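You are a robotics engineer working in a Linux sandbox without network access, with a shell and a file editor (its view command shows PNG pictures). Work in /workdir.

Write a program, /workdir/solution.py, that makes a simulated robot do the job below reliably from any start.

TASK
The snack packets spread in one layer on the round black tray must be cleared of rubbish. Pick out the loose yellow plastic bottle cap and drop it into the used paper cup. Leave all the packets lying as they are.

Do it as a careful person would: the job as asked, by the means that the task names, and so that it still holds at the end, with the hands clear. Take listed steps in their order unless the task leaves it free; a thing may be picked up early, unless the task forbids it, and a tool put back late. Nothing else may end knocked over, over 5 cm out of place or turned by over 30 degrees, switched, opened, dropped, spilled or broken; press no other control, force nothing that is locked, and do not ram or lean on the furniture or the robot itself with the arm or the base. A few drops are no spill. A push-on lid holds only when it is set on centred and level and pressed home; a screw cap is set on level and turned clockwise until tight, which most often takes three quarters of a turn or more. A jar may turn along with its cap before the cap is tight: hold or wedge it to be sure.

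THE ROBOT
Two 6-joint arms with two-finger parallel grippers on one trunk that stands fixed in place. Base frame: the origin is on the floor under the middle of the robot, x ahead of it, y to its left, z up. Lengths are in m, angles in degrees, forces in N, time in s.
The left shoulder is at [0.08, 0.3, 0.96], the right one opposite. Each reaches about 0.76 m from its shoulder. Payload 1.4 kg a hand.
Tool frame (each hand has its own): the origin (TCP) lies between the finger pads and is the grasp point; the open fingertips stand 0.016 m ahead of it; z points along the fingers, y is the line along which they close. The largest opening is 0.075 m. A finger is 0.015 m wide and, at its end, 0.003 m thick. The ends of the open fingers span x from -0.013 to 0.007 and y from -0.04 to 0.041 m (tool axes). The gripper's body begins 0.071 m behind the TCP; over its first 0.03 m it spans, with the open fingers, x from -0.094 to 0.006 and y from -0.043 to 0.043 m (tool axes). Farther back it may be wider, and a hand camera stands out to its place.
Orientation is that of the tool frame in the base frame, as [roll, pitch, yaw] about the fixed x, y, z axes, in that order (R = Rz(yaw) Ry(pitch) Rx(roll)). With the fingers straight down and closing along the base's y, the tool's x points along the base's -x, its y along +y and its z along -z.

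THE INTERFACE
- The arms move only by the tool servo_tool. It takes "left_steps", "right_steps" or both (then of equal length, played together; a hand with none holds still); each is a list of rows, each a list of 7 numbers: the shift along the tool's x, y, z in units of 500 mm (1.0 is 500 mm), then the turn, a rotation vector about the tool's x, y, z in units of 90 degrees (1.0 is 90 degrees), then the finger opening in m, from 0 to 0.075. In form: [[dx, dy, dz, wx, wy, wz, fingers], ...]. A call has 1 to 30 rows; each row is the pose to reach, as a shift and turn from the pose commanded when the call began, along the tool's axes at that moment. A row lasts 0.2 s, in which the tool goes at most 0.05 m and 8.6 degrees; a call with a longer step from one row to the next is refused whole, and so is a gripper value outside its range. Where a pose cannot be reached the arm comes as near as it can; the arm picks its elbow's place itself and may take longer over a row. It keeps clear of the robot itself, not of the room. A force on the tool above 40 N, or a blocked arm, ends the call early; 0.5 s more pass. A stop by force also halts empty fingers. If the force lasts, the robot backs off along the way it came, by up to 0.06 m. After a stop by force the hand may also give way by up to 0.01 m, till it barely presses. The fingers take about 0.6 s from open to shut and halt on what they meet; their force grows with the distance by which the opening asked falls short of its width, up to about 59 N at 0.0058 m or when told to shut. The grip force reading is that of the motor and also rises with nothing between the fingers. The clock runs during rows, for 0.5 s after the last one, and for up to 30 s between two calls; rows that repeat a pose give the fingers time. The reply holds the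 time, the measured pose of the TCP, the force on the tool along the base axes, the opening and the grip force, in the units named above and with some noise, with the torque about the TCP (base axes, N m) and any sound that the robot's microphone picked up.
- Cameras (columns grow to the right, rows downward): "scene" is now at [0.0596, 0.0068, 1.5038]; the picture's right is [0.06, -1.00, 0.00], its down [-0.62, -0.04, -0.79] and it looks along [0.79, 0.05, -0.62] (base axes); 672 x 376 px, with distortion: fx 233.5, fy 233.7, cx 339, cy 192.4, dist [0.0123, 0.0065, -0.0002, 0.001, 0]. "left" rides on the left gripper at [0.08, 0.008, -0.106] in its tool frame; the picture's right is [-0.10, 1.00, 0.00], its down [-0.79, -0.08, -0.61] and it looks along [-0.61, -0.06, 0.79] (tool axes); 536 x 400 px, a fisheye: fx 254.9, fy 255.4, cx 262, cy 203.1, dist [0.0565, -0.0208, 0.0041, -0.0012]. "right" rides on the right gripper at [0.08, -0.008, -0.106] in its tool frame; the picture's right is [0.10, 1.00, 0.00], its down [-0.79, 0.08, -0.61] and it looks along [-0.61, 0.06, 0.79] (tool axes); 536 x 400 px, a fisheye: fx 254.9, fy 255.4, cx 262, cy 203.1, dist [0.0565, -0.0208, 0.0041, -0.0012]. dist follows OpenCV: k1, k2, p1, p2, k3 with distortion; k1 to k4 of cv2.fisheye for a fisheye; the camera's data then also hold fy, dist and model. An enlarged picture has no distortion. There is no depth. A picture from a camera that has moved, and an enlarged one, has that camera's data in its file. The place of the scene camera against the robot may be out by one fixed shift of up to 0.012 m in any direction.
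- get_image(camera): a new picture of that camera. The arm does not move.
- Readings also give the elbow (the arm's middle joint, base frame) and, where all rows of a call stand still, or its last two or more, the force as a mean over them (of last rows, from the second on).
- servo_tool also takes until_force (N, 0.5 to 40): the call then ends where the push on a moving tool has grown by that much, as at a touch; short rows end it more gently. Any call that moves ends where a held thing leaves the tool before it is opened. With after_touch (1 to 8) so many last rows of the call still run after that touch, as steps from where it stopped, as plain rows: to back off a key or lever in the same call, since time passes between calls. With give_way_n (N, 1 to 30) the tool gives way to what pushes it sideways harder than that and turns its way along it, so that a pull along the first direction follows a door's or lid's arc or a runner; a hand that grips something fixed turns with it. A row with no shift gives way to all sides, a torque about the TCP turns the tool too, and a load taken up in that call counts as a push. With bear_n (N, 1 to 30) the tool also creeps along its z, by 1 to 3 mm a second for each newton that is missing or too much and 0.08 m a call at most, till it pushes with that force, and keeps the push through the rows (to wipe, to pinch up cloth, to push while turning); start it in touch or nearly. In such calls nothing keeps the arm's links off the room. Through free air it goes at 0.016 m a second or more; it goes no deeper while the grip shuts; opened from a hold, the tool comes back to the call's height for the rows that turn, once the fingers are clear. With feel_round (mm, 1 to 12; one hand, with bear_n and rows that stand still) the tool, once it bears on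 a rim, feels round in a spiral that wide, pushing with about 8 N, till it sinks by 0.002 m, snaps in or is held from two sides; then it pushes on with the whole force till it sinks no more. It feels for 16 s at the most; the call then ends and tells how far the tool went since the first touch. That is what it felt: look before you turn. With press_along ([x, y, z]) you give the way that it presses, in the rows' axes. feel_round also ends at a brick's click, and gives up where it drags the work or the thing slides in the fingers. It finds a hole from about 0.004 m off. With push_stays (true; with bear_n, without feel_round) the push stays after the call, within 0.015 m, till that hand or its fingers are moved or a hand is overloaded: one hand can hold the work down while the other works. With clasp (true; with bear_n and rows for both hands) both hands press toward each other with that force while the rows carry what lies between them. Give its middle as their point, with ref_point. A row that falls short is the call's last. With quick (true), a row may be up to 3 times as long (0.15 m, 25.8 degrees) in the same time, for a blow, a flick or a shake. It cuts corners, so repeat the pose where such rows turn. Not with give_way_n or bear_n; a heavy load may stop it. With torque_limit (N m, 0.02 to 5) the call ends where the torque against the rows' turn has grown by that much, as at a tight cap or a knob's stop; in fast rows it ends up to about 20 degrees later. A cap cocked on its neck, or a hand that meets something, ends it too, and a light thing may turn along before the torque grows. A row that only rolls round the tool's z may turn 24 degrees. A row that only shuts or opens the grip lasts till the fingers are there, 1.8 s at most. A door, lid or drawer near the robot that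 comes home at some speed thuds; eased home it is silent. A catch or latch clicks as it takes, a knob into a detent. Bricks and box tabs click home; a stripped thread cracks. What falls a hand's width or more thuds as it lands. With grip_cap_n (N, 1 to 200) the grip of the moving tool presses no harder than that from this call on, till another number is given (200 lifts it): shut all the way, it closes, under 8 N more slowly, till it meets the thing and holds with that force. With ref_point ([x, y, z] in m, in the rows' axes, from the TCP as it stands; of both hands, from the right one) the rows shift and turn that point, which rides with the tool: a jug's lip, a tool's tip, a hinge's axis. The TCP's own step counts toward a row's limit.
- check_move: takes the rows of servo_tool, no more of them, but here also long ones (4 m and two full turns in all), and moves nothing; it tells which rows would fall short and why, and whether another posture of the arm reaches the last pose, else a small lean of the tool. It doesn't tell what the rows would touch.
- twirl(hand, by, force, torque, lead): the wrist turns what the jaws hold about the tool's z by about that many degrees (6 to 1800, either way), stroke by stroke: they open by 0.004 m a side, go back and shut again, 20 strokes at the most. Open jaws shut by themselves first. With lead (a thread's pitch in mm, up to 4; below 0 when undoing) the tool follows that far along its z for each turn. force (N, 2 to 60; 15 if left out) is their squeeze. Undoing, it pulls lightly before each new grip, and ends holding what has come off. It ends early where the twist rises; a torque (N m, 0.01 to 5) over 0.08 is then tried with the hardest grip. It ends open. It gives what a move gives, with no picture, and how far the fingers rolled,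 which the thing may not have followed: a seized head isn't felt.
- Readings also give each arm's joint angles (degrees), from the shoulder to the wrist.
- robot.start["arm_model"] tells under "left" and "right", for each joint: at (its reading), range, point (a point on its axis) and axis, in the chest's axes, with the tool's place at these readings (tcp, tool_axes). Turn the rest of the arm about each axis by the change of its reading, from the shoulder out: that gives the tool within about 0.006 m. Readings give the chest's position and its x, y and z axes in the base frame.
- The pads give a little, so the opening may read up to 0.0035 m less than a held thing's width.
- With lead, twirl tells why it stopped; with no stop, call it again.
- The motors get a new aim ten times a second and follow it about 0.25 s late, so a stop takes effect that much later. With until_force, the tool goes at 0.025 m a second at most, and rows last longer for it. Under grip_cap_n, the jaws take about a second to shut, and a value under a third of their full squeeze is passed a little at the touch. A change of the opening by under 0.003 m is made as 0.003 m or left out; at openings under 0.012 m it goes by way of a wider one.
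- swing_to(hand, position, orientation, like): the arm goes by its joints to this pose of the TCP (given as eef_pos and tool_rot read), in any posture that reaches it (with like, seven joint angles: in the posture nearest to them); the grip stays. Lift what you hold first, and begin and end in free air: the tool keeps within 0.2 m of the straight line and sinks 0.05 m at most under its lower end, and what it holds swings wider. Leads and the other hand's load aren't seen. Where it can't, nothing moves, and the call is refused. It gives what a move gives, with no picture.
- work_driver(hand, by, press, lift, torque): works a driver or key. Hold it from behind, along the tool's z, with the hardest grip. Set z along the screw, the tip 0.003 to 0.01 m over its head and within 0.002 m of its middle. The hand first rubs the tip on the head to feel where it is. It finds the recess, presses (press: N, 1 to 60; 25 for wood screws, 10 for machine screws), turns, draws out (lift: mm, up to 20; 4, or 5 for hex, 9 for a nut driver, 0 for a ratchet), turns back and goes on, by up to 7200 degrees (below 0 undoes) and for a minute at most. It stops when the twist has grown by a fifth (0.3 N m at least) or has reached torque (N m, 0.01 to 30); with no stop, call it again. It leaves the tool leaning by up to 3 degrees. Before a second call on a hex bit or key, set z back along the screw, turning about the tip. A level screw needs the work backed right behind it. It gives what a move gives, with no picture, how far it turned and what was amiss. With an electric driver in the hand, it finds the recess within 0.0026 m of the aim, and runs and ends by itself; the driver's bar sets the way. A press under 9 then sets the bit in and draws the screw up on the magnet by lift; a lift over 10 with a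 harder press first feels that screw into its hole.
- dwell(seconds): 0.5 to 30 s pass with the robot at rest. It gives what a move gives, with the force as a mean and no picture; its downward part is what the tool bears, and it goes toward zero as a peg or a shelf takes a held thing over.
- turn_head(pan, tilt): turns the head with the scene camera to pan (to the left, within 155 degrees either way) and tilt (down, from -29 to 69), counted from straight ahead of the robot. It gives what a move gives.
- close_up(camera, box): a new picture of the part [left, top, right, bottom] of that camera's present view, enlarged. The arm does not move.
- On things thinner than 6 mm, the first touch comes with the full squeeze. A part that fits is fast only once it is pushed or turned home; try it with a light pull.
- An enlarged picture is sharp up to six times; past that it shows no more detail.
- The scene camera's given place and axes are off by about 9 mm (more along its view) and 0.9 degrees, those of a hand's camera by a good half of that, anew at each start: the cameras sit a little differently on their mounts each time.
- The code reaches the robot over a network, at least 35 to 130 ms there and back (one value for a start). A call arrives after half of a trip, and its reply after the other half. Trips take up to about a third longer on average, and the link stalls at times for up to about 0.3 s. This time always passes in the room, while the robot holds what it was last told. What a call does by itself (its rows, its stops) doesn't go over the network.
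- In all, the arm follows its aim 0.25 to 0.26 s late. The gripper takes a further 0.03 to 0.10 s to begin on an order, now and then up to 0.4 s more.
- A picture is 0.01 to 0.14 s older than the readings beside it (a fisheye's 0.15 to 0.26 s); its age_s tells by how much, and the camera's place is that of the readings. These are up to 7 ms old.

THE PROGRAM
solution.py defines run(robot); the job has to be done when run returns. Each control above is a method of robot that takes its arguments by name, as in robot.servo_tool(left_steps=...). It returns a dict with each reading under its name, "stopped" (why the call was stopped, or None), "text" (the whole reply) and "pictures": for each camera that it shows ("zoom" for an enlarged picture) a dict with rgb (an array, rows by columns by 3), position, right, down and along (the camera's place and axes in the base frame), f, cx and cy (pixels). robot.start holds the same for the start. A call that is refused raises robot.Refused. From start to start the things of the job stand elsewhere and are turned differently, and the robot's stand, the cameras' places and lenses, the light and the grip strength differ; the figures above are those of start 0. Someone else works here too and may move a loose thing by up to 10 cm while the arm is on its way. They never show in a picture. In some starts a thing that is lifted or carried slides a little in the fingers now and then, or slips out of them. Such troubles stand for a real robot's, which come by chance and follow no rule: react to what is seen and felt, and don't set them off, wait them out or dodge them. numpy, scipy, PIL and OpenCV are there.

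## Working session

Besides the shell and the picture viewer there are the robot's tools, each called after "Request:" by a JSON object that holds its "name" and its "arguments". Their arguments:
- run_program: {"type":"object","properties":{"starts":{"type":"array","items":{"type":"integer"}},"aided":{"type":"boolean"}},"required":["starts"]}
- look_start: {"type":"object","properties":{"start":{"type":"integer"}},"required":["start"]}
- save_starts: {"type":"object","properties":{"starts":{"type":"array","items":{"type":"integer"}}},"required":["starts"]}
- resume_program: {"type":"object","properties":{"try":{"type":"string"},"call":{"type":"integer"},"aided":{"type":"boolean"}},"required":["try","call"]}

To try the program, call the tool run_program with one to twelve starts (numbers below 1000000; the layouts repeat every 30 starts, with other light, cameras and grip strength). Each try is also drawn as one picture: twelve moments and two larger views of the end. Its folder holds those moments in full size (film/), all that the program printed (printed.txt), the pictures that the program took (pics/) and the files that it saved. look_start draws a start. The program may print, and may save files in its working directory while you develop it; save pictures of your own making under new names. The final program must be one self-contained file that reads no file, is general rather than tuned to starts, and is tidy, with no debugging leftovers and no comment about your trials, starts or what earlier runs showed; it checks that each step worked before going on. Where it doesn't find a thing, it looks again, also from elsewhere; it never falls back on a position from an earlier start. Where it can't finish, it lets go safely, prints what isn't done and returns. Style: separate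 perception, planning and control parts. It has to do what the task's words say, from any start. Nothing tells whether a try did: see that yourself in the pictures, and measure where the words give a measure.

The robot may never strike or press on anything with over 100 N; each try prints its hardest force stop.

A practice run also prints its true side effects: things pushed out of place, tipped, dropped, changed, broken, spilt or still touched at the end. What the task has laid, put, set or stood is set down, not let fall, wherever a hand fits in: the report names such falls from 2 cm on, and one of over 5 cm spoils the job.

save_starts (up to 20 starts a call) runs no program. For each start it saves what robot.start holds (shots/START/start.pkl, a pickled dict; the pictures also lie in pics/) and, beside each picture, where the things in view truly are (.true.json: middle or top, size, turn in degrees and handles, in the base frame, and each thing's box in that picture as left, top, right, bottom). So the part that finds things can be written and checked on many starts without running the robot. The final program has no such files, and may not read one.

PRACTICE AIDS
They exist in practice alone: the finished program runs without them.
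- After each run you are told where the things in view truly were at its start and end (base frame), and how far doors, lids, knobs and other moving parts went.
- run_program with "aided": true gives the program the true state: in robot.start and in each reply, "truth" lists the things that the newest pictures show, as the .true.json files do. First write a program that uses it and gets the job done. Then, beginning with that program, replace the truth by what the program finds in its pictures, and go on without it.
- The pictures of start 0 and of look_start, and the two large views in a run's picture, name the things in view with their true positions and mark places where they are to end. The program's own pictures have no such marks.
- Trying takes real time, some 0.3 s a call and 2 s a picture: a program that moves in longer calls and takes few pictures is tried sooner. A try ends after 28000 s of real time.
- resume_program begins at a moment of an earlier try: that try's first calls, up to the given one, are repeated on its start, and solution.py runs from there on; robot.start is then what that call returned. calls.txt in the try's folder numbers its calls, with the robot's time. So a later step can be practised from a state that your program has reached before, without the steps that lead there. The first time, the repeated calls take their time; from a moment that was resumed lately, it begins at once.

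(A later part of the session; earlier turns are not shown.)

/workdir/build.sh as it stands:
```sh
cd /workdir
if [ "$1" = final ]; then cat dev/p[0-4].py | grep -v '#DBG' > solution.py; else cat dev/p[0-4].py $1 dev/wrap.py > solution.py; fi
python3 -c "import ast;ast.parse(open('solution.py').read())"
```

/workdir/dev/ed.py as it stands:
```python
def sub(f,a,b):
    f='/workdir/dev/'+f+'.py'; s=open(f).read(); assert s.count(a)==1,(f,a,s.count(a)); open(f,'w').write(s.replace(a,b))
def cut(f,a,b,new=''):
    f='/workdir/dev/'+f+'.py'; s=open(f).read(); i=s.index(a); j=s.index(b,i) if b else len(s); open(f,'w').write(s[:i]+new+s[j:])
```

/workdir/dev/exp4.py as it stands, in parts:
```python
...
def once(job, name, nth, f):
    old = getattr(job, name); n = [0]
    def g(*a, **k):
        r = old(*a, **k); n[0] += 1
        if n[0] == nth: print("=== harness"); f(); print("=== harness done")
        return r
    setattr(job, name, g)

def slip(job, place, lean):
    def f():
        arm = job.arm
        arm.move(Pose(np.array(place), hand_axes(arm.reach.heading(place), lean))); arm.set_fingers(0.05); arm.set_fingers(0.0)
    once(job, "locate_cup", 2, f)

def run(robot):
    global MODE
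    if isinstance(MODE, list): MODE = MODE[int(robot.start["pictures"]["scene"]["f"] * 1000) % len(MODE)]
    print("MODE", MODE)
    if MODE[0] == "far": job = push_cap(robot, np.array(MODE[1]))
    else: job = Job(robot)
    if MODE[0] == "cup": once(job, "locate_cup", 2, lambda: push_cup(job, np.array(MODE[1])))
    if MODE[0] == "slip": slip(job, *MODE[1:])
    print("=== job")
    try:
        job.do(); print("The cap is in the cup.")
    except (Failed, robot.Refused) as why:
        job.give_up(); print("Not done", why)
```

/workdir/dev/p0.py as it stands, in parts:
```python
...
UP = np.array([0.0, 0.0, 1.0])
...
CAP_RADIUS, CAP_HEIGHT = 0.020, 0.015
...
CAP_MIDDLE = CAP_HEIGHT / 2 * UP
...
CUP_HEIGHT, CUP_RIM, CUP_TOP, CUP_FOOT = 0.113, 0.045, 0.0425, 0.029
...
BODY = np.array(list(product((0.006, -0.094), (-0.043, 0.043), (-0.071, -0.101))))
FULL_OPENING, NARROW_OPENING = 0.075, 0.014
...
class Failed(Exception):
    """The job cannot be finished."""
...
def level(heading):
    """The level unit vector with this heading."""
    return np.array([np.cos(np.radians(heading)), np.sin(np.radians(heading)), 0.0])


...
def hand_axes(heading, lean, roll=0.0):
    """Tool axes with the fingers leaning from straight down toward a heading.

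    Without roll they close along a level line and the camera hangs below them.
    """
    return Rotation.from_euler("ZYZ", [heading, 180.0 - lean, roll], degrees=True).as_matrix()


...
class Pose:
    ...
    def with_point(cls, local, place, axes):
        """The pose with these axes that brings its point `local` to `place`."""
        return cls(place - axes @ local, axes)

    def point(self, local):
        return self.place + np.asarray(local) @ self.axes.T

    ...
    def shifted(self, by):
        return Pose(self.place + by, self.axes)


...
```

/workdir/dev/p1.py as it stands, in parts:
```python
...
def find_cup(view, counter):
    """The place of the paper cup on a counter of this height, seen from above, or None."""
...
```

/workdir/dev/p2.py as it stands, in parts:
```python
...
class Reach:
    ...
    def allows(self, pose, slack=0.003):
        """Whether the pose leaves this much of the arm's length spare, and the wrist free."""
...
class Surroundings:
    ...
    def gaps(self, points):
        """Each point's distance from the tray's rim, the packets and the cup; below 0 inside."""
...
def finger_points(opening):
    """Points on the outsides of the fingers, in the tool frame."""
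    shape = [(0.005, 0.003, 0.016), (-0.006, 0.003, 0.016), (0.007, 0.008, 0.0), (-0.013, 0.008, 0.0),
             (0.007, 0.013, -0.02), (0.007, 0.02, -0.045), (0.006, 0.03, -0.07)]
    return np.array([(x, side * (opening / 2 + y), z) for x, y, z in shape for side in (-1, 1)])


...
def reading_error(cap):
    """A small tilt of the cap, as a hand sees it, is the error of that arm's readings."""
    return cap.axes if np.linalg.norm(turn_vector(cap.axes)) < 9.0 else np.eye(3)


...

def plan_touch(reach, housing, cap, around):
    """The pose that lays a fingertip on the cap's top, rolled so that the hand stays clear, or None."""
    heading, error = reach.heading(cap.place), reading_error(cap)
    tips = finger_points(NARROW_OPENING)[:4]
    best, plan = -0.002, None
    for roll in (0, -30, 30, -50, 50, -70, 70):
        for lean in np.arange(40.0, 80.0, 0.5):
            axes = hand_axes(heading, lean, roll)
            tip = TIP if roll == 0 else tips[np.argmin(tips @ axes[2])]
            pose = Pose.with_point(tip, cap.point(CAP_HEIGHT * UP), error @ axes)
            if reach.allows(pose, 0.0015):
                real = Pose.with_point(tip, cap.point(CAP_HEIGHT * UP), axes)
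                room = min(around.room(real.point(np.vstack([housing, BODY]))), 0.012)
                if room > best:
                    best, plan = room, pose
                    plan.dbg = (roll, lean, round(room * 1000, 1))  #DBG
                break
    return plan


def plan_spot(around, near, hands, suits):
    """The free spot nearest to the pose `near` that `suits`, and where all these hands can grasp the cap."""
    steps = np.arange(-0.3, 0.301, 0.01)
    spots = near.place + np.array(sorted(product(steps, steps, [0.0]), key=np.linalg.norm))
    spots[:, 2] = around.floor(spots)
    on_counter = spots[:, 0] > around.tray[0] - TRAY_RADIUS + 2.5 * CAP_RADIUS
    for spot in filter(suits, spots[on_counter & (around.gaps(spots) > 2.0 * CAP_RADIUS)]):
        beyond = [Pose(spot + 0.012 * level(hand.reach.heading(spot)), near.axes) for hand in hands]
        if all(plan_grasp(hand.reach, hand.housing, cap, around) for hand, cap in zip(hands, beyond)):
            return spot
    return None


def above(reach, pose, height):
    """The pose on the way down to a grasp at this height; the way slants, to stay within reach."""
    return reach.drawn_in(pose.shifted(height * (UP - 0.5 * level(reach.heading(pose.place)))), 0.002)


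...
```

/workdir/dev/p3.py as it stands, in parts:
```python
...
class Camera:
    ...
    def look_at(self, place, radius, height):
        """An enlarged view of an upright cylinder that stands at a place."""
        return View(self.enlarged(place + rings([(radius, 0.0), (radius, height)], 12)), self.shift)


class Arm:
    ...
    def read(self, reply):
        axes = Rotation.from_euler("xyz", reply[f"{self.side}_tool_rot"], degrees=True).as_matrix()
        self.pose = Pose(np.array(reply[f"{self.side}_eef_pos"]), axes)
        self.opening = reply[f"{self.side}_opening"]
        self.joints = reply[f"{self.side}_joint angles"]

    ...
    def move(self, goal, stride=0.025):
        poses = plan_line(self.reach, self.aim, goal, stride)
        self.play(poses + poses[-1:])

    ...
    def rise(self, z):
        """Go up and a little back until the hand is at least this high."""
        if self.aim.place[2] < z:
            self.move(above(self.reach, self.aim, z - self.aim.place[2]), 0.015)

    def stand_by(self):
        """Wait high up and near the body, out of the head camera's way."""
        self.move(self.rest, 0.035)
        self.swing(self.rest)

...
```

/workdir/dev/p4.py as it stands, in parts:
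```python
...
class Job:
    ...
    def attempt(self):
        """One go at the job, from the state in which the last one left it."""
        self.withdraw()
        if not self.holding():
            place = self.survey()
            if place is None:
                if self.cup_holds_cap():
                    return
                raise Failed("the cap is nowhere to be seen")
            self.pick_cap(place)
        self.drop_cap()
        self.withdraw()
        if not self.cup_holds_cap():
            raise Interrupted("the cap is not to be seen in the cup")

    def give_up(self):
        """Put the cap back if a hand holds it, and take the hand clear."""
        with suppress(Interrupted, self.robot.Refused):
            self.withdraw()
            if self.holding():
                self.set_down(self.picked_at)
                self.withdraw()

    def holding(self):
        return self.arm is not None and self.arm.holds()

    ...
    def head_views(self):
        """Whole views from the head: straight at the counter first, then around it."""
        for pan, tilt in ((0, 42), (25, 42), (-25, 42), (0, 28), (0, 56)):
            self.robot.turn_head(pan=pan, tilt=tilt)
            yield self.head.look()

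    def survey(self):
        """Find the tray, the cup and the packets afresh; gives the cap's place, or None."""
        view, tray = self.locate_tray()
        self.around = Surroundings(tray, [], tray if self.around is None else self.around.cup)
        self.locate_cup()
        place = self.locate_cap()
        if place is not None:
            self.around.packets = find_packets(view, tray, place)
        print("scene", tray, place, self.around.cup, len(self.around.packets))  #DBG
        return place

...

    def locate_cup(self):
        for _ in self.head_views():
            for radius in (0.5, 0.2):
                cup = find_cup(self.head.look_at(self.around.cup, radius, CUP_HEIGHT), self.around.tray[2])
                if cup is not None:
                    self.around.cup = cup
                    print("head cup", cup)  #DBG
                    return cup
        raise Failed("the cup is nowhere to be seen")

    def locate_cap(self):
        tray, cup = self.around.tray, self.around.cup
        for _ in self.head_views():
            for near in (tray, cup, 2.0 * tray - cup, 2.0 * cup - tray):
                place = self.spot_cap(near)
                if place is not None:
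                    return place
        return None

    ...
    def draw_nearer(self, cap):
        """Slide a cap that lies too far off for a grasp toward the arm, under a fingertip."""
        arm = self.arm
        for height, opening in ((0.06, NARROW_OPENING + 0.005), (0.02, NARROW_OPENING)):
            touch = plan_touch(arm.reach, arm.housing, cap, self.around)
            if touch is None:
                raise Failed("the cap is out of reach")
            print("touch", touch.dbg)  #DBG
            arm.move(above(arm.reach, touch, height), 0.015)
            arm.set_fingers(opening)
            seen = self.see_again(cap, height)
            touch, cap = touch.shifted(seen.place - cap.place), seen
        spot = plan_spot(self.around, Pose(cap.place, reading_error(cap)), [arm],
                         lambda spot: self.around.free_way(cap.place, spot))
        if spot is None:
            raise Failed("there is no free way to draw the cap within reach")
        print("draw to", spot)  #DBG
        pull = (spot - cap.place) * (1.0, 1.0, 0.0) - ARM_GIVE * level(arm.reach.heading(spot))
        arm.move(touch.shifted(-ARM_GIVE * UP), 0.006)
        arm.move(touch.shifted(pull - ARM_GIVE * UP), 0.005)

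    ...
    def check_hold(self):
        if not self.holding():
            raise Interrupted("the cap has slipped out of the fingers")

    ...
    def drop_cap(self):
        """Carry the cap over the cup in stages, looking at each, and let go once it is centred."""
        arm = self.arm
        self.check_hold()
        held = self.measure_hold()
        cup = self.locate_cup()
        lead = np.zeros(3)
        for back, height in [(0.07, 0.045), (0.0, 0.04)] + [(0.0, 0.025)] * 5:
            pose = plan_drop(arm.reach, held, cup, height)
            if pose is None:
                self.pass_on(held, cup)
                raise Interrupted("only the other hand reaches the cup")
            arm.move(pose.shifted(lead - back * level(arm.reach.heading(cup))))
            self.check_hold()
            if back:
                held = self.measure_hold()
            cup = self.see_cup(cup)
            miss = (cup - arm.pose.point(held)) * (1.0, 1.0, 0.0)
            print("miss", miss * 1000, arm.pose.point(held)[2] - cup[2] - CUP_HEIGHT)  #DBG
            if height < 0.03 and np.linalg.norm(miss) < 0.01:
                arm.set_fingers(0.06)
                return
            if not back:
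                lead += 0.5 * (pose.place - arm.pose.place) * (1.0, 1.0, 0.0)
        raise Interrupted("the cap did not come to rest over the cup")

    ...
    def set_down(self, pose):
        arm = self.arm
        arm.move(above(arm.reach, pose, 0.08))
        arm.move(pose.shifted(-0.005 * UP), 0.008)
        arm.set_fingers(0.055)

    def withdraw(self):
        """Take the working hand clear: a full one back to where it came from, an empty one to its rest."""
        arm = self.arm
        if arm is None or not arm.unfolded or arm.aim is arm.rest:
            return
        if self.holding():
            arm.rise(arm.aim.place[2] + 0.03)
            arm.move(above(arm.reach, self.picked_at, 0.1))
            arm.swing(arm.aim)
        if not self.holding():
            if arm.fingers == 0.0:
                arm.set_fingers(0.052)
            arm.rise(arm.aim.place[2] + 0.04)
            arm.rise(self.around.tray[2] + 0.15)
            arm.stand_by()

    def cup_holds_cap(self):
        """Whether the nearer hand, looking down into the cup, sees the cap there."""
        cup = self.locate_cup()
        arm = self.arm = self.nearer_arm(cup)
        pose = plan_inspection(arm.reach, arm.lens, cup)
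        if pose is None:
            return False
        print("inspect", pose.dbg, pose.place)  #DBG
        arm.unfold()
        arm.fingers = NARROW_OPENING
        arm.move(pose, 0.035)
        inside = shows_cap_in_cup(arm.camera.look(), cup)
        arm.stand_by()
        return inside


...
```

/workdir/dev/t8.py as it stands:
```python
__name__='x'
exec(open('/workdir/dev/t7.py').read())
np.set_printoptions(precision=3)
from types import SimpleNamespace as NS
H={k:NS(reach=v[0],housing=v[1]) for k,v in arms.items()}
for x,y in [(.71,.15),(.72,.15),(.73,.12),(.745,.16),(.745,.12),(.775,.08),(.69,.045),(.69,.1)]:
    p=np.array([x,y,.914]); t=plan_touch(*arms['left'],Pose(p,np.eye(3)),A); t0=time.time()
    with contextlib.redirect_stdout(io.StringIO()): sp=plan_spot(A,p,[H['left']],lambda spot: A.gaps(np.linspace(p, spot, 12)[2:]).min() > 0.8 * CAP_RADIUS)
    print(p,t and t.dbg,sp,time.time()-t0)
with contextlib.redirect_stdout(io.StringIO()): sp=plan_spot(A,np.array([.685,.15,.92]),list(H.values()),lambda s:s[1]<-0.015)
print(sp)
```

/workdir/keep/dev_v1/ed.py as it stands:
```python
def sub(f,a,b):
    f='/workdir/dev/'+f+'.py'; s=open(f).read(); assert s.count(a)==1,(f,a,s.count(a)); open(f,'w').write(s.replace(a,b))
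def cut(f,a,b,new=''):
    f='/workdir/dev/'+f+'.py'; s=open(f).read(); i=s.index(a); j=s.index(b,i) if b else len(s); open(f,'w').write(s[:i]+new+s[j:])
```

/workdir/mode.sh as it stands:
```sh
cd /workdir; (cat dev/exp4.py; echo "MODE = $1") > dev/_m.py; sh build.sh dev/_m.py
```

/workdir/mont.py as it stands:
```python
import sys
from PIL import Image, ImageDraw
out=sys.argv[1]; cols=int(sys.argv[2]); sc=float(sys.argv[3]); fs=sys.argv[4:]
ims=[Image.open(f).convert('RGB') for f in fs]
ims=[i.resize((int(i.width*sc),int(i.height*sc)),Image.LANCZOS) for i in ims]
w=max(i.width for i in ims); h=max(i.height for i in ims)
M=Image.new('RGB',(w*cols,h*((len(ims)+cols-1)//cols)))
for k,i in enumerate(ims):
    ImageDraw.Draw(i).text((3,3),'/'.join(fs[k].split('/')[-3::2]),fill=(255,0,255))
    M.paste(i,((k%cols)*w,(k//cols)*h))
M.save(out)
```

Request:
{"name": "run_program", "arguments": {"starts": [32,37], "aided": true}}

```text
start 32: the program ran to its end; ended at 133 s after 130 calls; force stops 0; side effects: used cup was pushed out of place; picture: runs/016_start32/film.png
truly, at the start (base frame, m): lid middle [0.69, 0.15, 0.921], turned 0.0 degrees; used paper cup middle [0.67, -0.15, 0.967], turned 0.0 degrees; peanut packet middle [0.691, 0.238, 0.928], turned 90.0 degrees; peanut packet middle [0.691, 0.045, 0.928], turned 90.0 degrees; bean packet middle [0.818, 0.172, 0.928], turned 1.0 degrees; tumbler middle [0.67, 0.45, 0.956], turned 0.0 degrees; kitchen scale tare button middle [0.614, 0.595, 0.929], slid to -0.0 (shut 0.0, open 0.002); round tray middle [0.733, 0.14, 0.922], turned 0.0 degrees; top counter drawer middle [0.775, 0.47, 0.778], slid to 0.0 (shut 0.0, open 0.475)
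truly, at the end (base frame, m): lid middle [0.603, -0.045, 0.917], turned -19.0 degrees; used paper cup middle [0.74, -0.137, 0.966], turned -35.0 degrees; peanut packet middle [0.691, 0.238, 0.928], turned 90.0 degrees; peanut packet middle [0.691, 0.045, 0.928], turned 90.0 degrees; bean packet middle [0.818, 0.172, 0.928], turned 1.0 degrees; tumbler middle [0.67, 0.45, 0.956], turned 0.0 degrees; round tray middle [0.733, 0.14, 0.922], turned 0.0 degrees
truly, parts that move: kitchen scale tare button slides from 0 (shut) to 2 (open) mm: -0 at the start, -0 to -0 on the way, -0 at the end; top counter drawer slides from 0 (shut) to 475 (open) mm: 0 at the start, 0 to 0 on the way, 0 at the end; second counter drawer slides from 0 (shut) to 475 (open) mm: 0 at the start, 0 to 0 on the way, 0 at the end; counter cupboard door turns from 0 (shut) to 94 (open) degrees: 0 at the start, 0 to 0 on the way, 0 at the end; spray bottle trigger turns from 0 (shut) to 20 (open) degrees: -0 at the start, -0 to -0 on the way, -0 at the end
Not done the cup is nowhere to be seen

start 37: the program ran to its end; ended at 145 s after 138 calls; force stops 0; side effects: used cup tipped; used cup was pushed out of place; picture: runs/016_start37/film.png
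truly, at the start (base frame, m): lid middle [0.69, 0.15, 0.921], turned 0.0 degrees; used paper cup middle [0.67, -0.15, 0.967], turned 0.0 degrees; peanut packet middle [0.691, 0.238, 0.928], turned 90.0 degrees; peanut packet middle [0.691, 0.045, 0.928], turned 90.0 degrees; bean packet middle [0.818, 0.172, 0.928], turned 1.0 degrees; tumbler middle [0.67, 0.45, 0.956], turned 0.0 degrees; kitchen scale tare button middle [0.614, 0.595, 0.929], slid to -0.0 (shut 0.0, open 0.002); round tray middle [0.733, 0.14, 0.922], turned 0.0 degrees; top counter drawer middle [0.775, 0.47, 0.778], slid to 0.0 (shut 0.0, open 0.475)
truly, at the end (base frame, m): lid middle [0.619, -0.031, 0.917], turned -18.0 degrees; used paper cup middle [0.77, -0.157, 0.947], turned -76.0 degrees; peanut packet middle [0.692, 0.237, 0.928], turned 90.0 degrees; peanut packet middle [0.692, 0.045, 0.928], turned 90.0 degrees; bean packet middle [0.819, 0.172, 0.928], turned 1.0 degrees; tumbler middle [0.67, 0.45, 0.956], turned 0.0 degrees; round tray middle [0.734, 0.14, 0.922], turned 0.0 degrees; kitchen scale tare button middle [0.614, 0.595, 0.929], slid to -0.0 (shut 0.0, open 0.002)
truly, parts that move: kitchen scale tare button slides from 0 (shut) to 2 (open) mm: -0 at the start, -0 to -0 on the way, -0 at the end; top counter drawer slides from 0 (shut) to 475 (open) mm: 0 at the start, 0 to 0 on the way, 0 at the end; second counter drawer slides from 0 (shut) to 475 (open) mm: 0 at the start, 0 to 0 on the way, 0 at the end; spray bottle trigger turns from 0 (shut) to 20 (open) degrees: -0 at the start, -0 to -0 on the way, -0 at the end; counter cupboard door turns from 0 (shut) to 94 (open) degrees: 0 at the start, 0 to 0 on the way, 0 at the end
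Not done the cup is nowhere to be seen
```

```bash
cd /workdir; cat > brief.sh <<'E'
sed -n "/${2:-=== job}/,\$p" $1/log.txt | grep -v -e '  lag' -e '    >' -e 'grasp None' -e '^spot' -e '^head' -e '^scene' -e '^inspect' | cut -c1-110
E
for s in 32 37; do sh brief.sh runs/016_start$s 'harness done'; done
```

```text
=== harness done
cap [ 0.6137 -0.1054  1.0592] [-13.3 -37.2 -30.9] [5.8 0.5 1.2] (0.9, 0.58)
cup [ 0.7483 -0.1353  0.9056] 0.99
miss [138.4797 -32.7455  -0.    ] 0.046428027828018456
  grasp (10, 46.5, 0.0, 0.058, 18.5, 4.6)
  grasp (0, 37.5, 0.0, 0.066, 38.5, 6.4)
pass at [ 0.6083 -0.0421  0.9101]
Starting afresh: only the other hand reaches the cup.
shift [ 2.3 -1.4  3.5] [ 0.1 -1.  -0.4  0.7  0.2 -1.6  0.1  1.9]
cap [ 0.607  -0.0367  0.9224] [-0.5 -2.2  0. ] [-49.7 -32.9 127.3] (0.94, 0.51)
bias [ 5.8496  8.3615 12.2869] tray [0.1288 0.183  0.    ]
  grasp (0, 34.5, 0.0, 0.066, 43.3, 25.2)
cap [ 0.6101 -0.0407  0.9224] [-0.3 -2.1  0. ] [-26.3 -11.   65.5] (0.96, 0.52)
  grasp (0, 34.8, 0.0, 0.066, 42.7, 25.0)
cap [ 0.6097 -0.0433  0.9214] [-0.3 -2.1  0. ] [-10.8  -2.2  29.1] (0.94, 0.53)
  grasp (0, 34.3, 0.0, 0.066, 43.8, 24.8)
cap [ 0.6108 -0.0448  0.9209] [-0.3 -2.1  0. ] [-0.4  1.   3.1] (0.76, 0.53)
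cap [ 0.5746 -0.0585  0.9786] [-1.  -0.4  0.1] [0.7 0.3 2.4] (0.72, 0.5)
Not done the cup is nowhere to be seen
=== harness done
cap [ 0.6278 -0.1037  1.0807] [-16.1 -45.6 -30. ] [1.1 1.4 1.4] (0.84, 0.49)
cup [ 0.6816 -0.1447  0.9302] 0.0
Starting afresh: the cup is no longer where it was.
cap [0.6575 0.1598 1.0387] [-1.4 -4.  -0.2] [0.7 0.5 1.3] (0.8, 0.48)
  grasp (10, 51.5, 0.0, 0.058, 0.2, 4.0)
  grasp (0, 43.0, 0.0, 0.066, 25.5, 5.6)
pass at [ 0.6279 -0.0394  0.9302]
Starting afresh: only the other hand reaches the cup.
shift [ 3.  -1.4  8.3] [ 0.2  1.6 -0.3 -0.4 -0.2  0.8  0.4 -2.1]
cap [ 0.6229 -0.02    0.9224] [ 2.8 -1.3 -0.1] [-73.9 -46.4 145.6] (0.93, 0.51)
bias [-9.3334  9.1413 -7.8037] tray [0.1168 0.1671 0.    ]
  grasp (0, 38.5, 0.0, 0.066, 33.2, 6.2)
cap [ 0.6245 -0.0249  0.921 ] [ 2.9 -1.4 -0.1] [-26.5  -8.3  66.1] (0.99, 0.52)
  grasp (0, 38.0, 0.0, 0.066, 34.3, 5.9)
cap [ 0.6255 -0.0296  0.9207] [ 2.9 -1.4 -0.1] [-11.7   0.8  29.1] (0.94, 0.49)
  grasp (0, 37.7, 0.0, 0.066, 34.9, 5.6)
cap [ 0.6259 -0.0322  0.9211] [ 2.9 -1.4 -0.1] [-0.8  3.6  1.5] (0.88, 0.47)
cap [ 0.5914 -0.0444  0.9769] [ 2.1  0.2 -0.3] [ 0.8 -0.1  1.6] (0.86, 0.52)
Not done the cup is nowhere to be seen
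```

```bash
cd /workdir; grep -A8 'draw to' runs/015_start37/log.txt | cut -c1-120 | head -30;  python3 mont.py pics/m.png 3 0.75 $(ls runs/016_start32/pics/*zoom.png | tail -10 | head -2) runs/015_start37/film/0[3-6]*
```

```text
draw to [0.6974 0.1401 0.9398]
    > 69.8 l [0.7468, 0.1413, 0.9706] F [-6.9, 2.0, 0.9] 0.0145 0.3   [([0.748, 0.139, 0.921], 0)]
      lag [-0.6  1.4 14.5] [-0.4 -0.8  0.2]
    > 73.8 l [0.6789, 0.1444, 0.9657] F [6.5, -0.3, 1.4] 0.0145 0.1   [([0.713, 0.145, 0.924], 8)]
      lag [7.1 0.6 9.6] [-0.5 -2.1  0. ]
Starting afresh: the cap had to be drawn nearer.
    > 75.2 l [0.6552, 0.1488, 0.9927] F [4.5, -0.4, 0.9] 0.0145 0.0   [([0.714, 0.145, 0.921], 0)]
      lag [ 2.7  0.1 -3.4] [-0.1 -0.1  0.1]
    > 77.4 l [0.6105, 0.1592, 1.0762] F [0.3, -0.5, -2.6] 0.0145 0.1   [([0.714, 0.145, 0.921], 0)]
--
draw to [0.7058 0.1586 0.9379]
    > 104.0 l [0.7184, 0.1464, 0.9692] F [1.0, 0.1, 2.3] 0.0145 0.0   [([0.714, 0.145, 0.921], 0)]
      lag [ 0.4 -1.6 14. ] [-0.4 -1.3 -0.1]
    > 106.4 l [0.6886, 0.1576, 0.9655] F [7.3, -1.1, 2.2] 0.0145 0.1   [([0.714, 0.145, 0.921], 0)]
      lag [ 6.2 -3.8 10.3] [-0.6 -2.3 -0.1]
Starting afresh: the cap had to be drawn nearer.
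    > 107.8 l [0.6648, 0.1626, 0.9904] F [5.4, -2.2, 0.7] 0.0145 0.1   [([0.714, 0.145, 0.921], 0)]
      lag [ 1.9 -3.2 -4.8] [-0.3  0.1  0.1]
    > 110.0 l [0.6219, 0.174, 1.0737] F [-0.8, -0.3, -2.5] 0.0145 0.2   [([0.714, 0.145, 0.921], 0)]
--
draw to [0.706  0.1583 0.9377]
    > 136.2 l [0.7213, 0.1446, 0.9688] F [4.4, -0.8, 2.5] 0.0149 0.0   [([0.714, 0.145, 0.921], 0)]
      lag [ 3.2 -3.1 13.9] [-0.5 -2.1 -0.2]
    > 138.6 l [0.6894, 0.1568, 0.9659] F [6.0, -2.2, 1.5] 0.0149 0.1   [([0.712, 0.147, 0.921], 0)]
      lag [ 6.9 -4.4 11. ] [-0.7 -2.5  0. ]
Starting afresh: the cap had to be drawn nearer.
    > 140.0 l [0.6658, 0.1629, 0.9906] F [7.1, -1.4, 1.5] 0.0149 0.1   [([0.711, 0.147, 0.921], 0)]
      lag [ 2.8 -2.6 -4.3] [-0.2  0.2  0.1]
    > 142.2 l [0.6218, 0.1735, 1.0728] F [0.6, 0.1, -1.6] 0.0149 0.0   [([0.711, 0.147, 0.921], 0)]
--
```

View /workdir/pics/m.png

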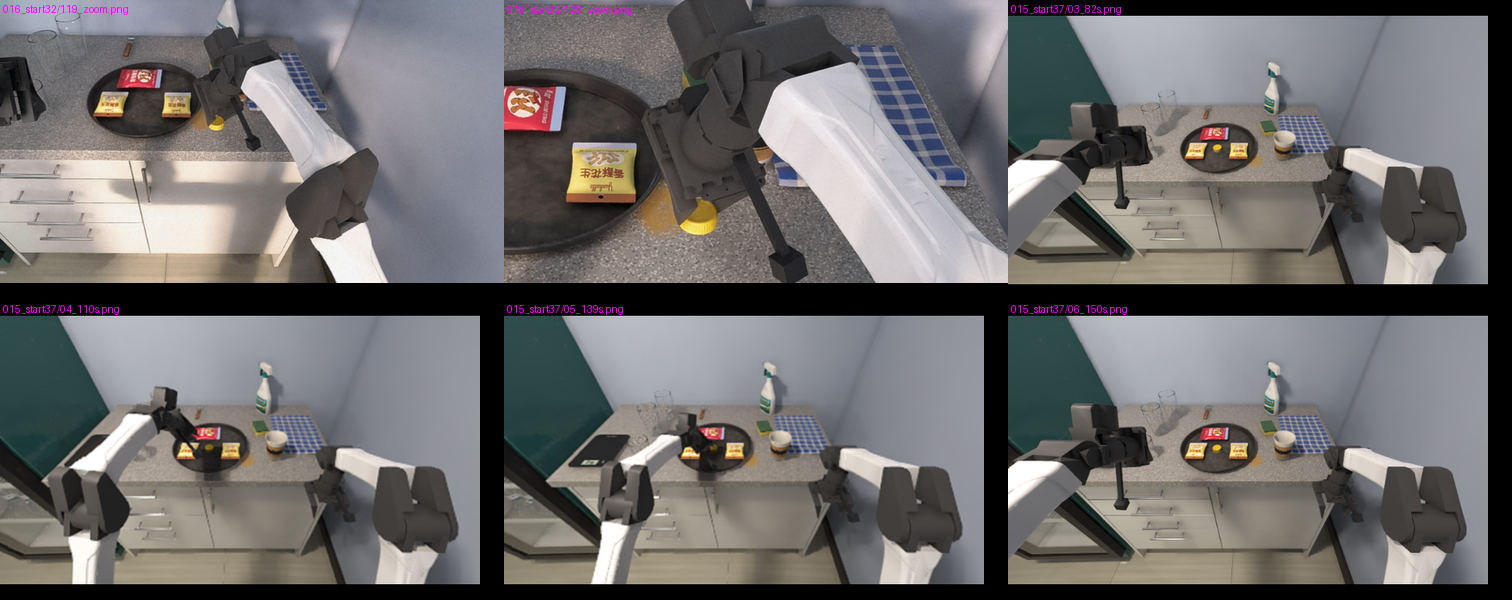

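```bash
cd /workdir; python3 - <<'E'
exec(open('dev/ed.py').read())
cut('p2','def plan_touch','def plan_spot','''def plan_touch(reach, housing, cap, around):
    """The pose that hooks a fingertip behind the cap, or else lays it on its top; or None.

    The hand rolls its camera aside, and so reaches farther than for a grasp.
    """
    heading, error = reach.heading(cap.place), reading_error(cap)
    tips = finger_points(NARROW_OPENING)[:2]
    best, plan = -np.inf, None
    for beyond, roll in product((CAP_RADIUS + 0.007, 0.6 * CAP_RADIUS), (-30, 30, -50, 50, -70, 70)):
        place = cap.point(CAP_HEIGHT * UP) + beyond * level(heading)
        if beyond > CAP_RADIUS and around.gaps(np.array([place - CAP_MIDDLE]))[0] < 0.003:
            continue
        tip = tips[np.argmin(tips @ hand_axes(heading, 60.0, roll)[2])]
        poses = (Pose.with_point(tip, place, error @ hand_axes(heading, lean, roll))
                 for lean in np.arange(40.0, 80.0, 0.5))
        pose = next((pose for pose in poses if reach.allows(pose, 0.0015)), None)
        if pose is not None:
            real = Pose.with_point(tip, place, error.T @ pose.axes)
            room = around.room(real.point(np.vstack([housing, BODY])))
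            if room > -0.002 and beyond + min(room, 0.014) > best:
                best, plan = beyond + min(room, 0.014), pose
                plan.dbg = (beyond, roll, round(room * 1000, 1))  #DBG
    return plan


''')
sub('p4','toward the arm, under a fingertip','toward the arm, with a fingertip')
cut('p4','    def locate_cup','    def locate_cap','''    def locate_cup(self):
        if not any(self.spot_cup(0.5) or self.spot_cup(0.2) for _ in self.head_views()):
            raise Failed("the cup is nowhere to be seen")

    def spot_cup(self, radius):
        """Look for the cup this far round its last known place, and note where it is."""
        cup = find_cup(self.head.look_at(self.around.cup, radius, CUP_HEIGHT), self.around.tray[2])
        print("head cup", cup)  #DBG
        if cup is not None:
            self.around.cup = cup
        return cup is not None

''')
sub('p4','''        if not self.holding():
            place = self.survey()''','''        if self.holding():
            self.locate_cup()
        else:
            place = self.survey()''')
sub('p4','''        cup = self.locate_cup()
        lead = np.zeros(3)
''','''        self.spot_cup(0.2)
        cup, lead = self.around.cup, np.zeros(3)
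        if np.linalg.norm(cup - arm.pose.place) < 0.25:
            arm.rise(cup[2] + CUP_HEIGHT + 0.05)
''')
sub('p4','''        cup = self.locate_cup()
        arm = self.arm =''','''        self.locate_cup()
        cup = self.around.cup
        arm = self.arm =''')
cut('p4','    def withdraw','    def cup_holds','''    def withdraw(self):
        """Lift the working hand clear and take it to its rest."""
        arm = self.arm
        if arm is not None and arm.unfolded and arm.aim is not arm.rest:
            arm.rise(max(arm.aim.place[2] + 0.04, self.around.tray[2] + 0.15))
            arm.stand_by()

''')
sub('p4','''        self.withdraw()
        self.check_hold()
        self.set_down(''','''        self.withdraw()
        self.set_down(''')
sub('p4','''        arm.move(above(arm.reach, pose, 0.08))
        arm.move(pose.shifted(-0.005 * UP), 0.008)''','''        arm.move(above(arm.reach, pose, 0.13))
        self.check_hold()
        arm.move(above(arm.reach, pose, 0.02), 0.015)
        arm.move(pose.shifted(-0.005 * UP), 0.006)''')
sub('exp4','once(job, "locate_cup", 2, f)','once(job, "spot_cup", 2, f)')
sub('exp4','once(job, "locate_cup", 2, lambda','once(job, "spot_cup", 2, lambda')
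E
sh mode.sh '("far",(0.055,-0.012,0))'
```

```text
(no output)
```

Request:
{"name": "run_program", "arguments": {"starts": [37,38], "aided": true}}

```text
start 37: the program ran to its end; ended at 138 s after 111 calls; force stops 0; side effects: none; picture: runs/017_start37/film.png
truly, at the start (base frame, m): lid middle [0.69, 0.15, 0.921], turned 0.0 degrees; used paper cup middle [0.67, -0.15, 0.967], turned 0.0 degrees; peanut packet middle [0.691, 0.238, 0.928], turned 90.0 degrees; peanut packet middle [0.691, 0.045, 0.928], turned 90.0 degrees; bean packet middle [0.818, 0.172, 0.928], turned 1.0 degrees; tumbler middle [0.67, 0.45, 0.956], turned 0.0 degrees; kitchen scale tare button middle [0.614, 0.595, 0.929], slid to -0.0 (shut 0.0, open 0.002); round tray middle [0.733, 0.14, 0.922], turned 0.0 degrees; top counter drawer middle [0.775, 0.47, 0.778], slid to 0.0 (shut 0.0, open 0.475)
truly, at the end (base frame, m): lid middle [0.676, -0.156, 0.923], turned -39.0 degrees; used paper cup middle [0.671, -0.152, 0.967], turned 0.0 degrees; peanut packet middle [0.692, 0.237, 0.928], turned 90.0 degrees; peanut packet middle [0.692, 0.045, 0.928], turned 90.0 degrees; bean packet middle [0.82, 0.171, 0.928], turned 1.0 degrees; tumbler middle [0.67, 0.45, 0.956], turned 0.0 degrees; round tray middle [0.734, 0.14, 0.922], turned 0.0 degrees
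truly, parts that move: kitchen scale tare button slides from 0 (shut) to 2 (open) mm: -0 at the start, -0 to -0 on the way, -0 at the end; top counter drawer slides from 0 (shut) to 475 (open) mm: 0 at the start, 0 to 0 on the way, 0 at the end; second counter drawer slides from 0 (shut) to 475 (open) mm: 0 at the start, 0 to 0 on the way, 0 at the end
The cap is in the cup.

start 38: the program ran to its end; ended at 135 s after 111 calls; force stops 0; side effects: none; picture: runs/017_start38/film.png
truly, at the start (base frame, m): lid middle [0.69, 0.15, 0.921], turned 0.0 degrees; used paper cup middle [0.67, -0.15, 0.967], turned 0.0 degrees; peanut packet middle [0.691, 0.238, 0.928], turned 90.0 degrees; peanut packet middle [0.691, 0.045, 0.928], turned 90.0 degrees; bean packet middle [0.818, 0.172, 0.928], turned 1.0 degrees; tumbler middle [0.67, 0.45, 0.956], turned 0.0 degrees; kitchen scale tare button middle [0.614, 0.595, 0.929], slid to -0.0 (shut 0.0, open 0.002); round tray middle [0.733, 0.14, 0.922], turned 0.0 degrees; top counter drawer middle [0.775, 0.47, 0.778], slid to 0.0 (shut 0.0, open 0.475)
truly, at the end (base frame, m): lid middle [0.676, -0.156, 0.923], turned -30.0 degrees; used paper cup middle [0.671, -0.151, 0.967], turned -1.0 degrees; peanut packet middle [0.654, 0.24, 0.928], turned 90.0 degrees; peanut packet middle [0.653, 0.047, 0.928], turned 90.0 degrees; bean packet middle [0.783, 0.173, 0.928], turned 3.0 degrees; tumbler middle [0.67, 0.45, 0.956], turned 0.0 degrees; round tray middle [0.695, 0.142, 0.922], turned 0.0 degrees
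truly, parts that move: kitchen scale tare button slides from 0 (shut) to 2 (open) mm: -0 at the start, -0 to -0 on the way, -0 at the end; top counter drawer slides from 0 (shut) to 475 (open) mm: 0 at the start, 0 to 0 on the way, 0 at the end; second counter drawer slides from 0 (shut) to 475 (open) mm: 0 at the start, 0 to 0 on the way, 0 at the end; spray bottle trigger turns from 0 (shut) to 20 (open) degrees: -0 at the start, -0 to -0 on the way, -0 at the end
The cap is in the cup.
```

```bash
cd /workdir; for s in 37 38; do grep -e 'draw to' -e touch -e Starting runs/017_start$s/log.txt;  grep -A3 'draw to' runs/017_start$s/log.txt | grep '>' | cut -c1-120; done; sh mode.sh '("cup",(0.07,0.012,0))'
```

```text
touch (0.012, -70, 27.4)
touch (0.012, -50, 14.5)
draw to [0.6935 0.141  0.9392]
Starting afresh: the cap had to be drawn nearer.
    > 69.2 l [0.7563, 0.1405, 0.9716] F [6.5, -0.8, 3.4] 0.0145 0.0   [([0.746, 0.139, 0.921], 0)]
    > 73.2 l [0.6869, 0.1436, 0.9657] F [5.1, 0.1, 1.3] 0.0145 0.1   [([0.693, 0.145, 0.921], 0)]
touch (0.012, -70, 26.8)
touch (0.012, -50, 14.9)
draw to [0.6904 0.1357 0.9192]
Starting afresh: the cap had to be drawn nearer.
    > 68.0 l [0.7542, 0.1352, 0.9518] F [8.0, -1.2, 2.0] 0.0148 0.1   [([0.751, 0.138, 0.921], 0)]
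    > 72.0 l [0.6878, 0.1395, 0.9506] F [7.1, -1.6, 1.3] 0.0148 0.0   [([0.687, 0.142, 0.921], 0)]
```

Request:
{"name": "run_program", "arguments": {"starts": [32], "aided": true}}

```text
start 32: the program ran to its end; ended at 139 s after 121 calls; force stops 0; side effects: used cup was pushed out of place; picture: runs/018_start32/film.png
truly, at the start (base frame, m): lid middle [0.69, 0.15, 0.921], turned 0.0 degrees; used paper cup middle [0.67, -0.15, 0.967], turned 0.0 degrees; peanut packet middle [0.691, 0.238, 0.928], turned 90.0 degrees; peanut packet middle [0.691, 0.045, 0.928], turned 90.0 degrees; bean packet middle [0.818, 0.172, 0.928], turned 1.0 degrees; tumbler middle [0.67, 0.45, 0.956], turned 0.0 degrees; kitchen scale tare button middle [0.614, 0.595, 0.929], slid to -0.0 (shut 0.0, open 0.002); round tray middle [0.733, 0.14, 0.922], turned 0.0 degrees; top counter drawer middle [0.775, 0.47, 0.778], slid to 0.0 (shut 0.0, open 0.475)
truly, at the end (base frame, m): lid middle [0.747, -0.133, 0.922], turned -35.0 degrees; used paper cup middle [0.741, -0.137, 0.966], turned -58.0 degrees; peanut packet middle [0.691, 0.238, 0.928], turned 90.0 degrees; peanut packet middle [0.691, 0.045, 0.928], turned 90.0 degrees; bean packet middle [0.818, 0.172, 0.928], turned 1.0 degrees; tumbler middle [0.67, 0.45, 0.956], turned 0.0 degrees; round tray middle [0.733, 0.14, 0.922], turned 0.0 degrees
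truly, parts that move: kitchen scale tare button slides from 0 (shut) to 2 (open) mm: -0 at the start, -0 to -0 on the way, -0 at the end; top counter drawer slides from 0 (shut) to 475 (open) mm: 0 at the start, 0 to 0 on the way, 0 at the end; second counter drawer slides from 0 (shut) to 475 (open) mm: 0 at the start, 0 to 0 on the way, 0 at the end; counter cupboard door turns from 0 (shut) to 94 (open) degrees: 0 at the start, 0 to 0 on the way, 0 at the end; spray bottle trigger turns from 0 (shut) to 20 (open) degrees: -0 at the start, -0 to -0 on the way, -0 at the end
The cap is in the cup.
```

```bash
cd /workdir; python3 - <<'E'
exec(open('dev/ed.py').read())
sub('p2','''            real = Pose.with_point(tip, place, error.T @ pose.axes)
            room = around.room(real.point(np.vstack([housing, BODY])))
            if room > -0.002 and beyond + min(room, 0.014) > best:
                best, plan = beyond + min(room, 0.014), pose
''','''            hand = Pose.with_point(tip, place, error.T @ pose.axes).point(np.vstack([housing, BODY]))
            room = min(around.room(hand - back * level(heading)) for back in np.arange(0.0, 0.09, 0.015))
            if room > 0.004 and beyond + min(room, 0.02) > best:
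                best, plan = beyond + min(room, 0.02), pose
''')
sub('p2','(-30, 30, -50, 50, -70, 70)):','(-45, 45, -65, 65, -85, 85)):')
E
sed -i 's/^    with contextlib.*plan_spot(A,p,.*$/    sp=0/; /0.685,.15/d; /\.685,/d' dev/t8.py; python3 dev/t8.py; sh mode.sh '("far",(0.055,-0.012,0))'
```

```text
[0.71  0.15  0.914] (0.027, -65, np.float64(24.7)) 0 2.1457672119140625e-06
[0.72  0.15  0.914] (0.027, -65, np.float64(22.4)) 0 2.6226043701171875e-06
[0.73  0.12  0.914] (0.027, 85, np.float64(21.5)) 0 1.6689300537109375e-06
[0.745 0.16  0.914] (0.012, -65, np.float64(20.3)) 0 1.430511474609375e-06
[0.745 0.12  0.914] (0.012, 85, np.float64(21.7)) 0 1.6689300537109375e-06
[0.775 0.08  0.914] (0.012, 85, np.float64(4.3)) 0 1.6689300537109375e-06
[0.69  0.045 0.914] (0.012, -45, np.float64(26.7)) 0 1.1920928955078125e-06
[0.69  0.1   0.914] (0.027, -65, np.float64(26.9)) 0 1.430511474609375e-06
0
```

Request:
{"name": "run_program", "arguments": {"starts": [38], "aided": true}}

```text
start 38: the program ran to its end; ended at 139 s after 111 calls; force stops 0; side effects: none; picture: runs/019_start38/film.png
truly, at the start (base frame, m): lid middle [0.69, 0.15, 0.921], turned 0.0 degrees; used paper cup middle [0.67, -0.15, 0.967], turned 0.0 degrees; peanut packet middle [0.691, 0.238, 0.928], turned 90.0 degrees; peanut packet middle [0.691, 0.045, 0.928], turned 90.0 degrees; bean packet middle [0.818, 0.172, 0.928], turned 1.0 degrees; tumbler middle [0.67, 0.45, 0.956], turned 0.0 degrees; kitchen scale tare button middle [0.614, 0.595, 0.929], slid to -0.0 (shut 0.0, open 0.002); round tray middle [0.733, 0.14, 0.922], turned 0.0 degrees; top counter drawer middle [0.775, 0.47, 0.778], slid to 0.0 (shut 0.0, open 0.475)
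truly, at the end (base frame, m): lid middle [0.678, -0.155, 0.923], turned -28.0 degrees; used paper cup middle [0.671, -0.151, 0.967], turned 0.0 degrees; peanut packet middle [0.692, 0.237, 0.928], turned 90.0 degrees; peanut packet middle [0.692, 0.045, 0.928], turned 90.0 degrees; bean packet middle [0.821, 0.171, 0.928], turned 3.0 degrees; tumbler middle [0.67, 0.45, 0.956], turned 0.0 degrees; round tray middle [0.734, 0.14, 0.922], turned 0.0 degrees
truly, parts that move: kitchen scale tare button slides from 0 (shut) to 2 (open) mm: -0 at the start, -0 to -0 on the way, -0 at the end; top counter drawer slides from 0 (shut) to 475 (open) mm: 0 at the start, 0 to 0 on the way, 0 at the end; spray bottle trigger turns from 0 (shut) to 20 (open) degrees: -0 at the start, -0 to -0 on the way, -0 at the end
The cap is in the cup.
```

```bash
cd /workdir; grep -e 'draw to' -e touch -e Starting runs/019_start38/log.txt; sh mode.sh '[("slip",(0.66,0.06,1.01),58),("slip",(0.635,0.02,1.035),68),("slip",(0.615,-0.05,1.06),78),("slip",(0.675,0.06,0.985),50)]'
```

```text
touch (0.012, 85, 16.6)
touch (0.012, 85, 18.0)
draw to [0.6905 0.1298 0.9198]
Starting afresh: the cap had to be drawn nearer.
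```

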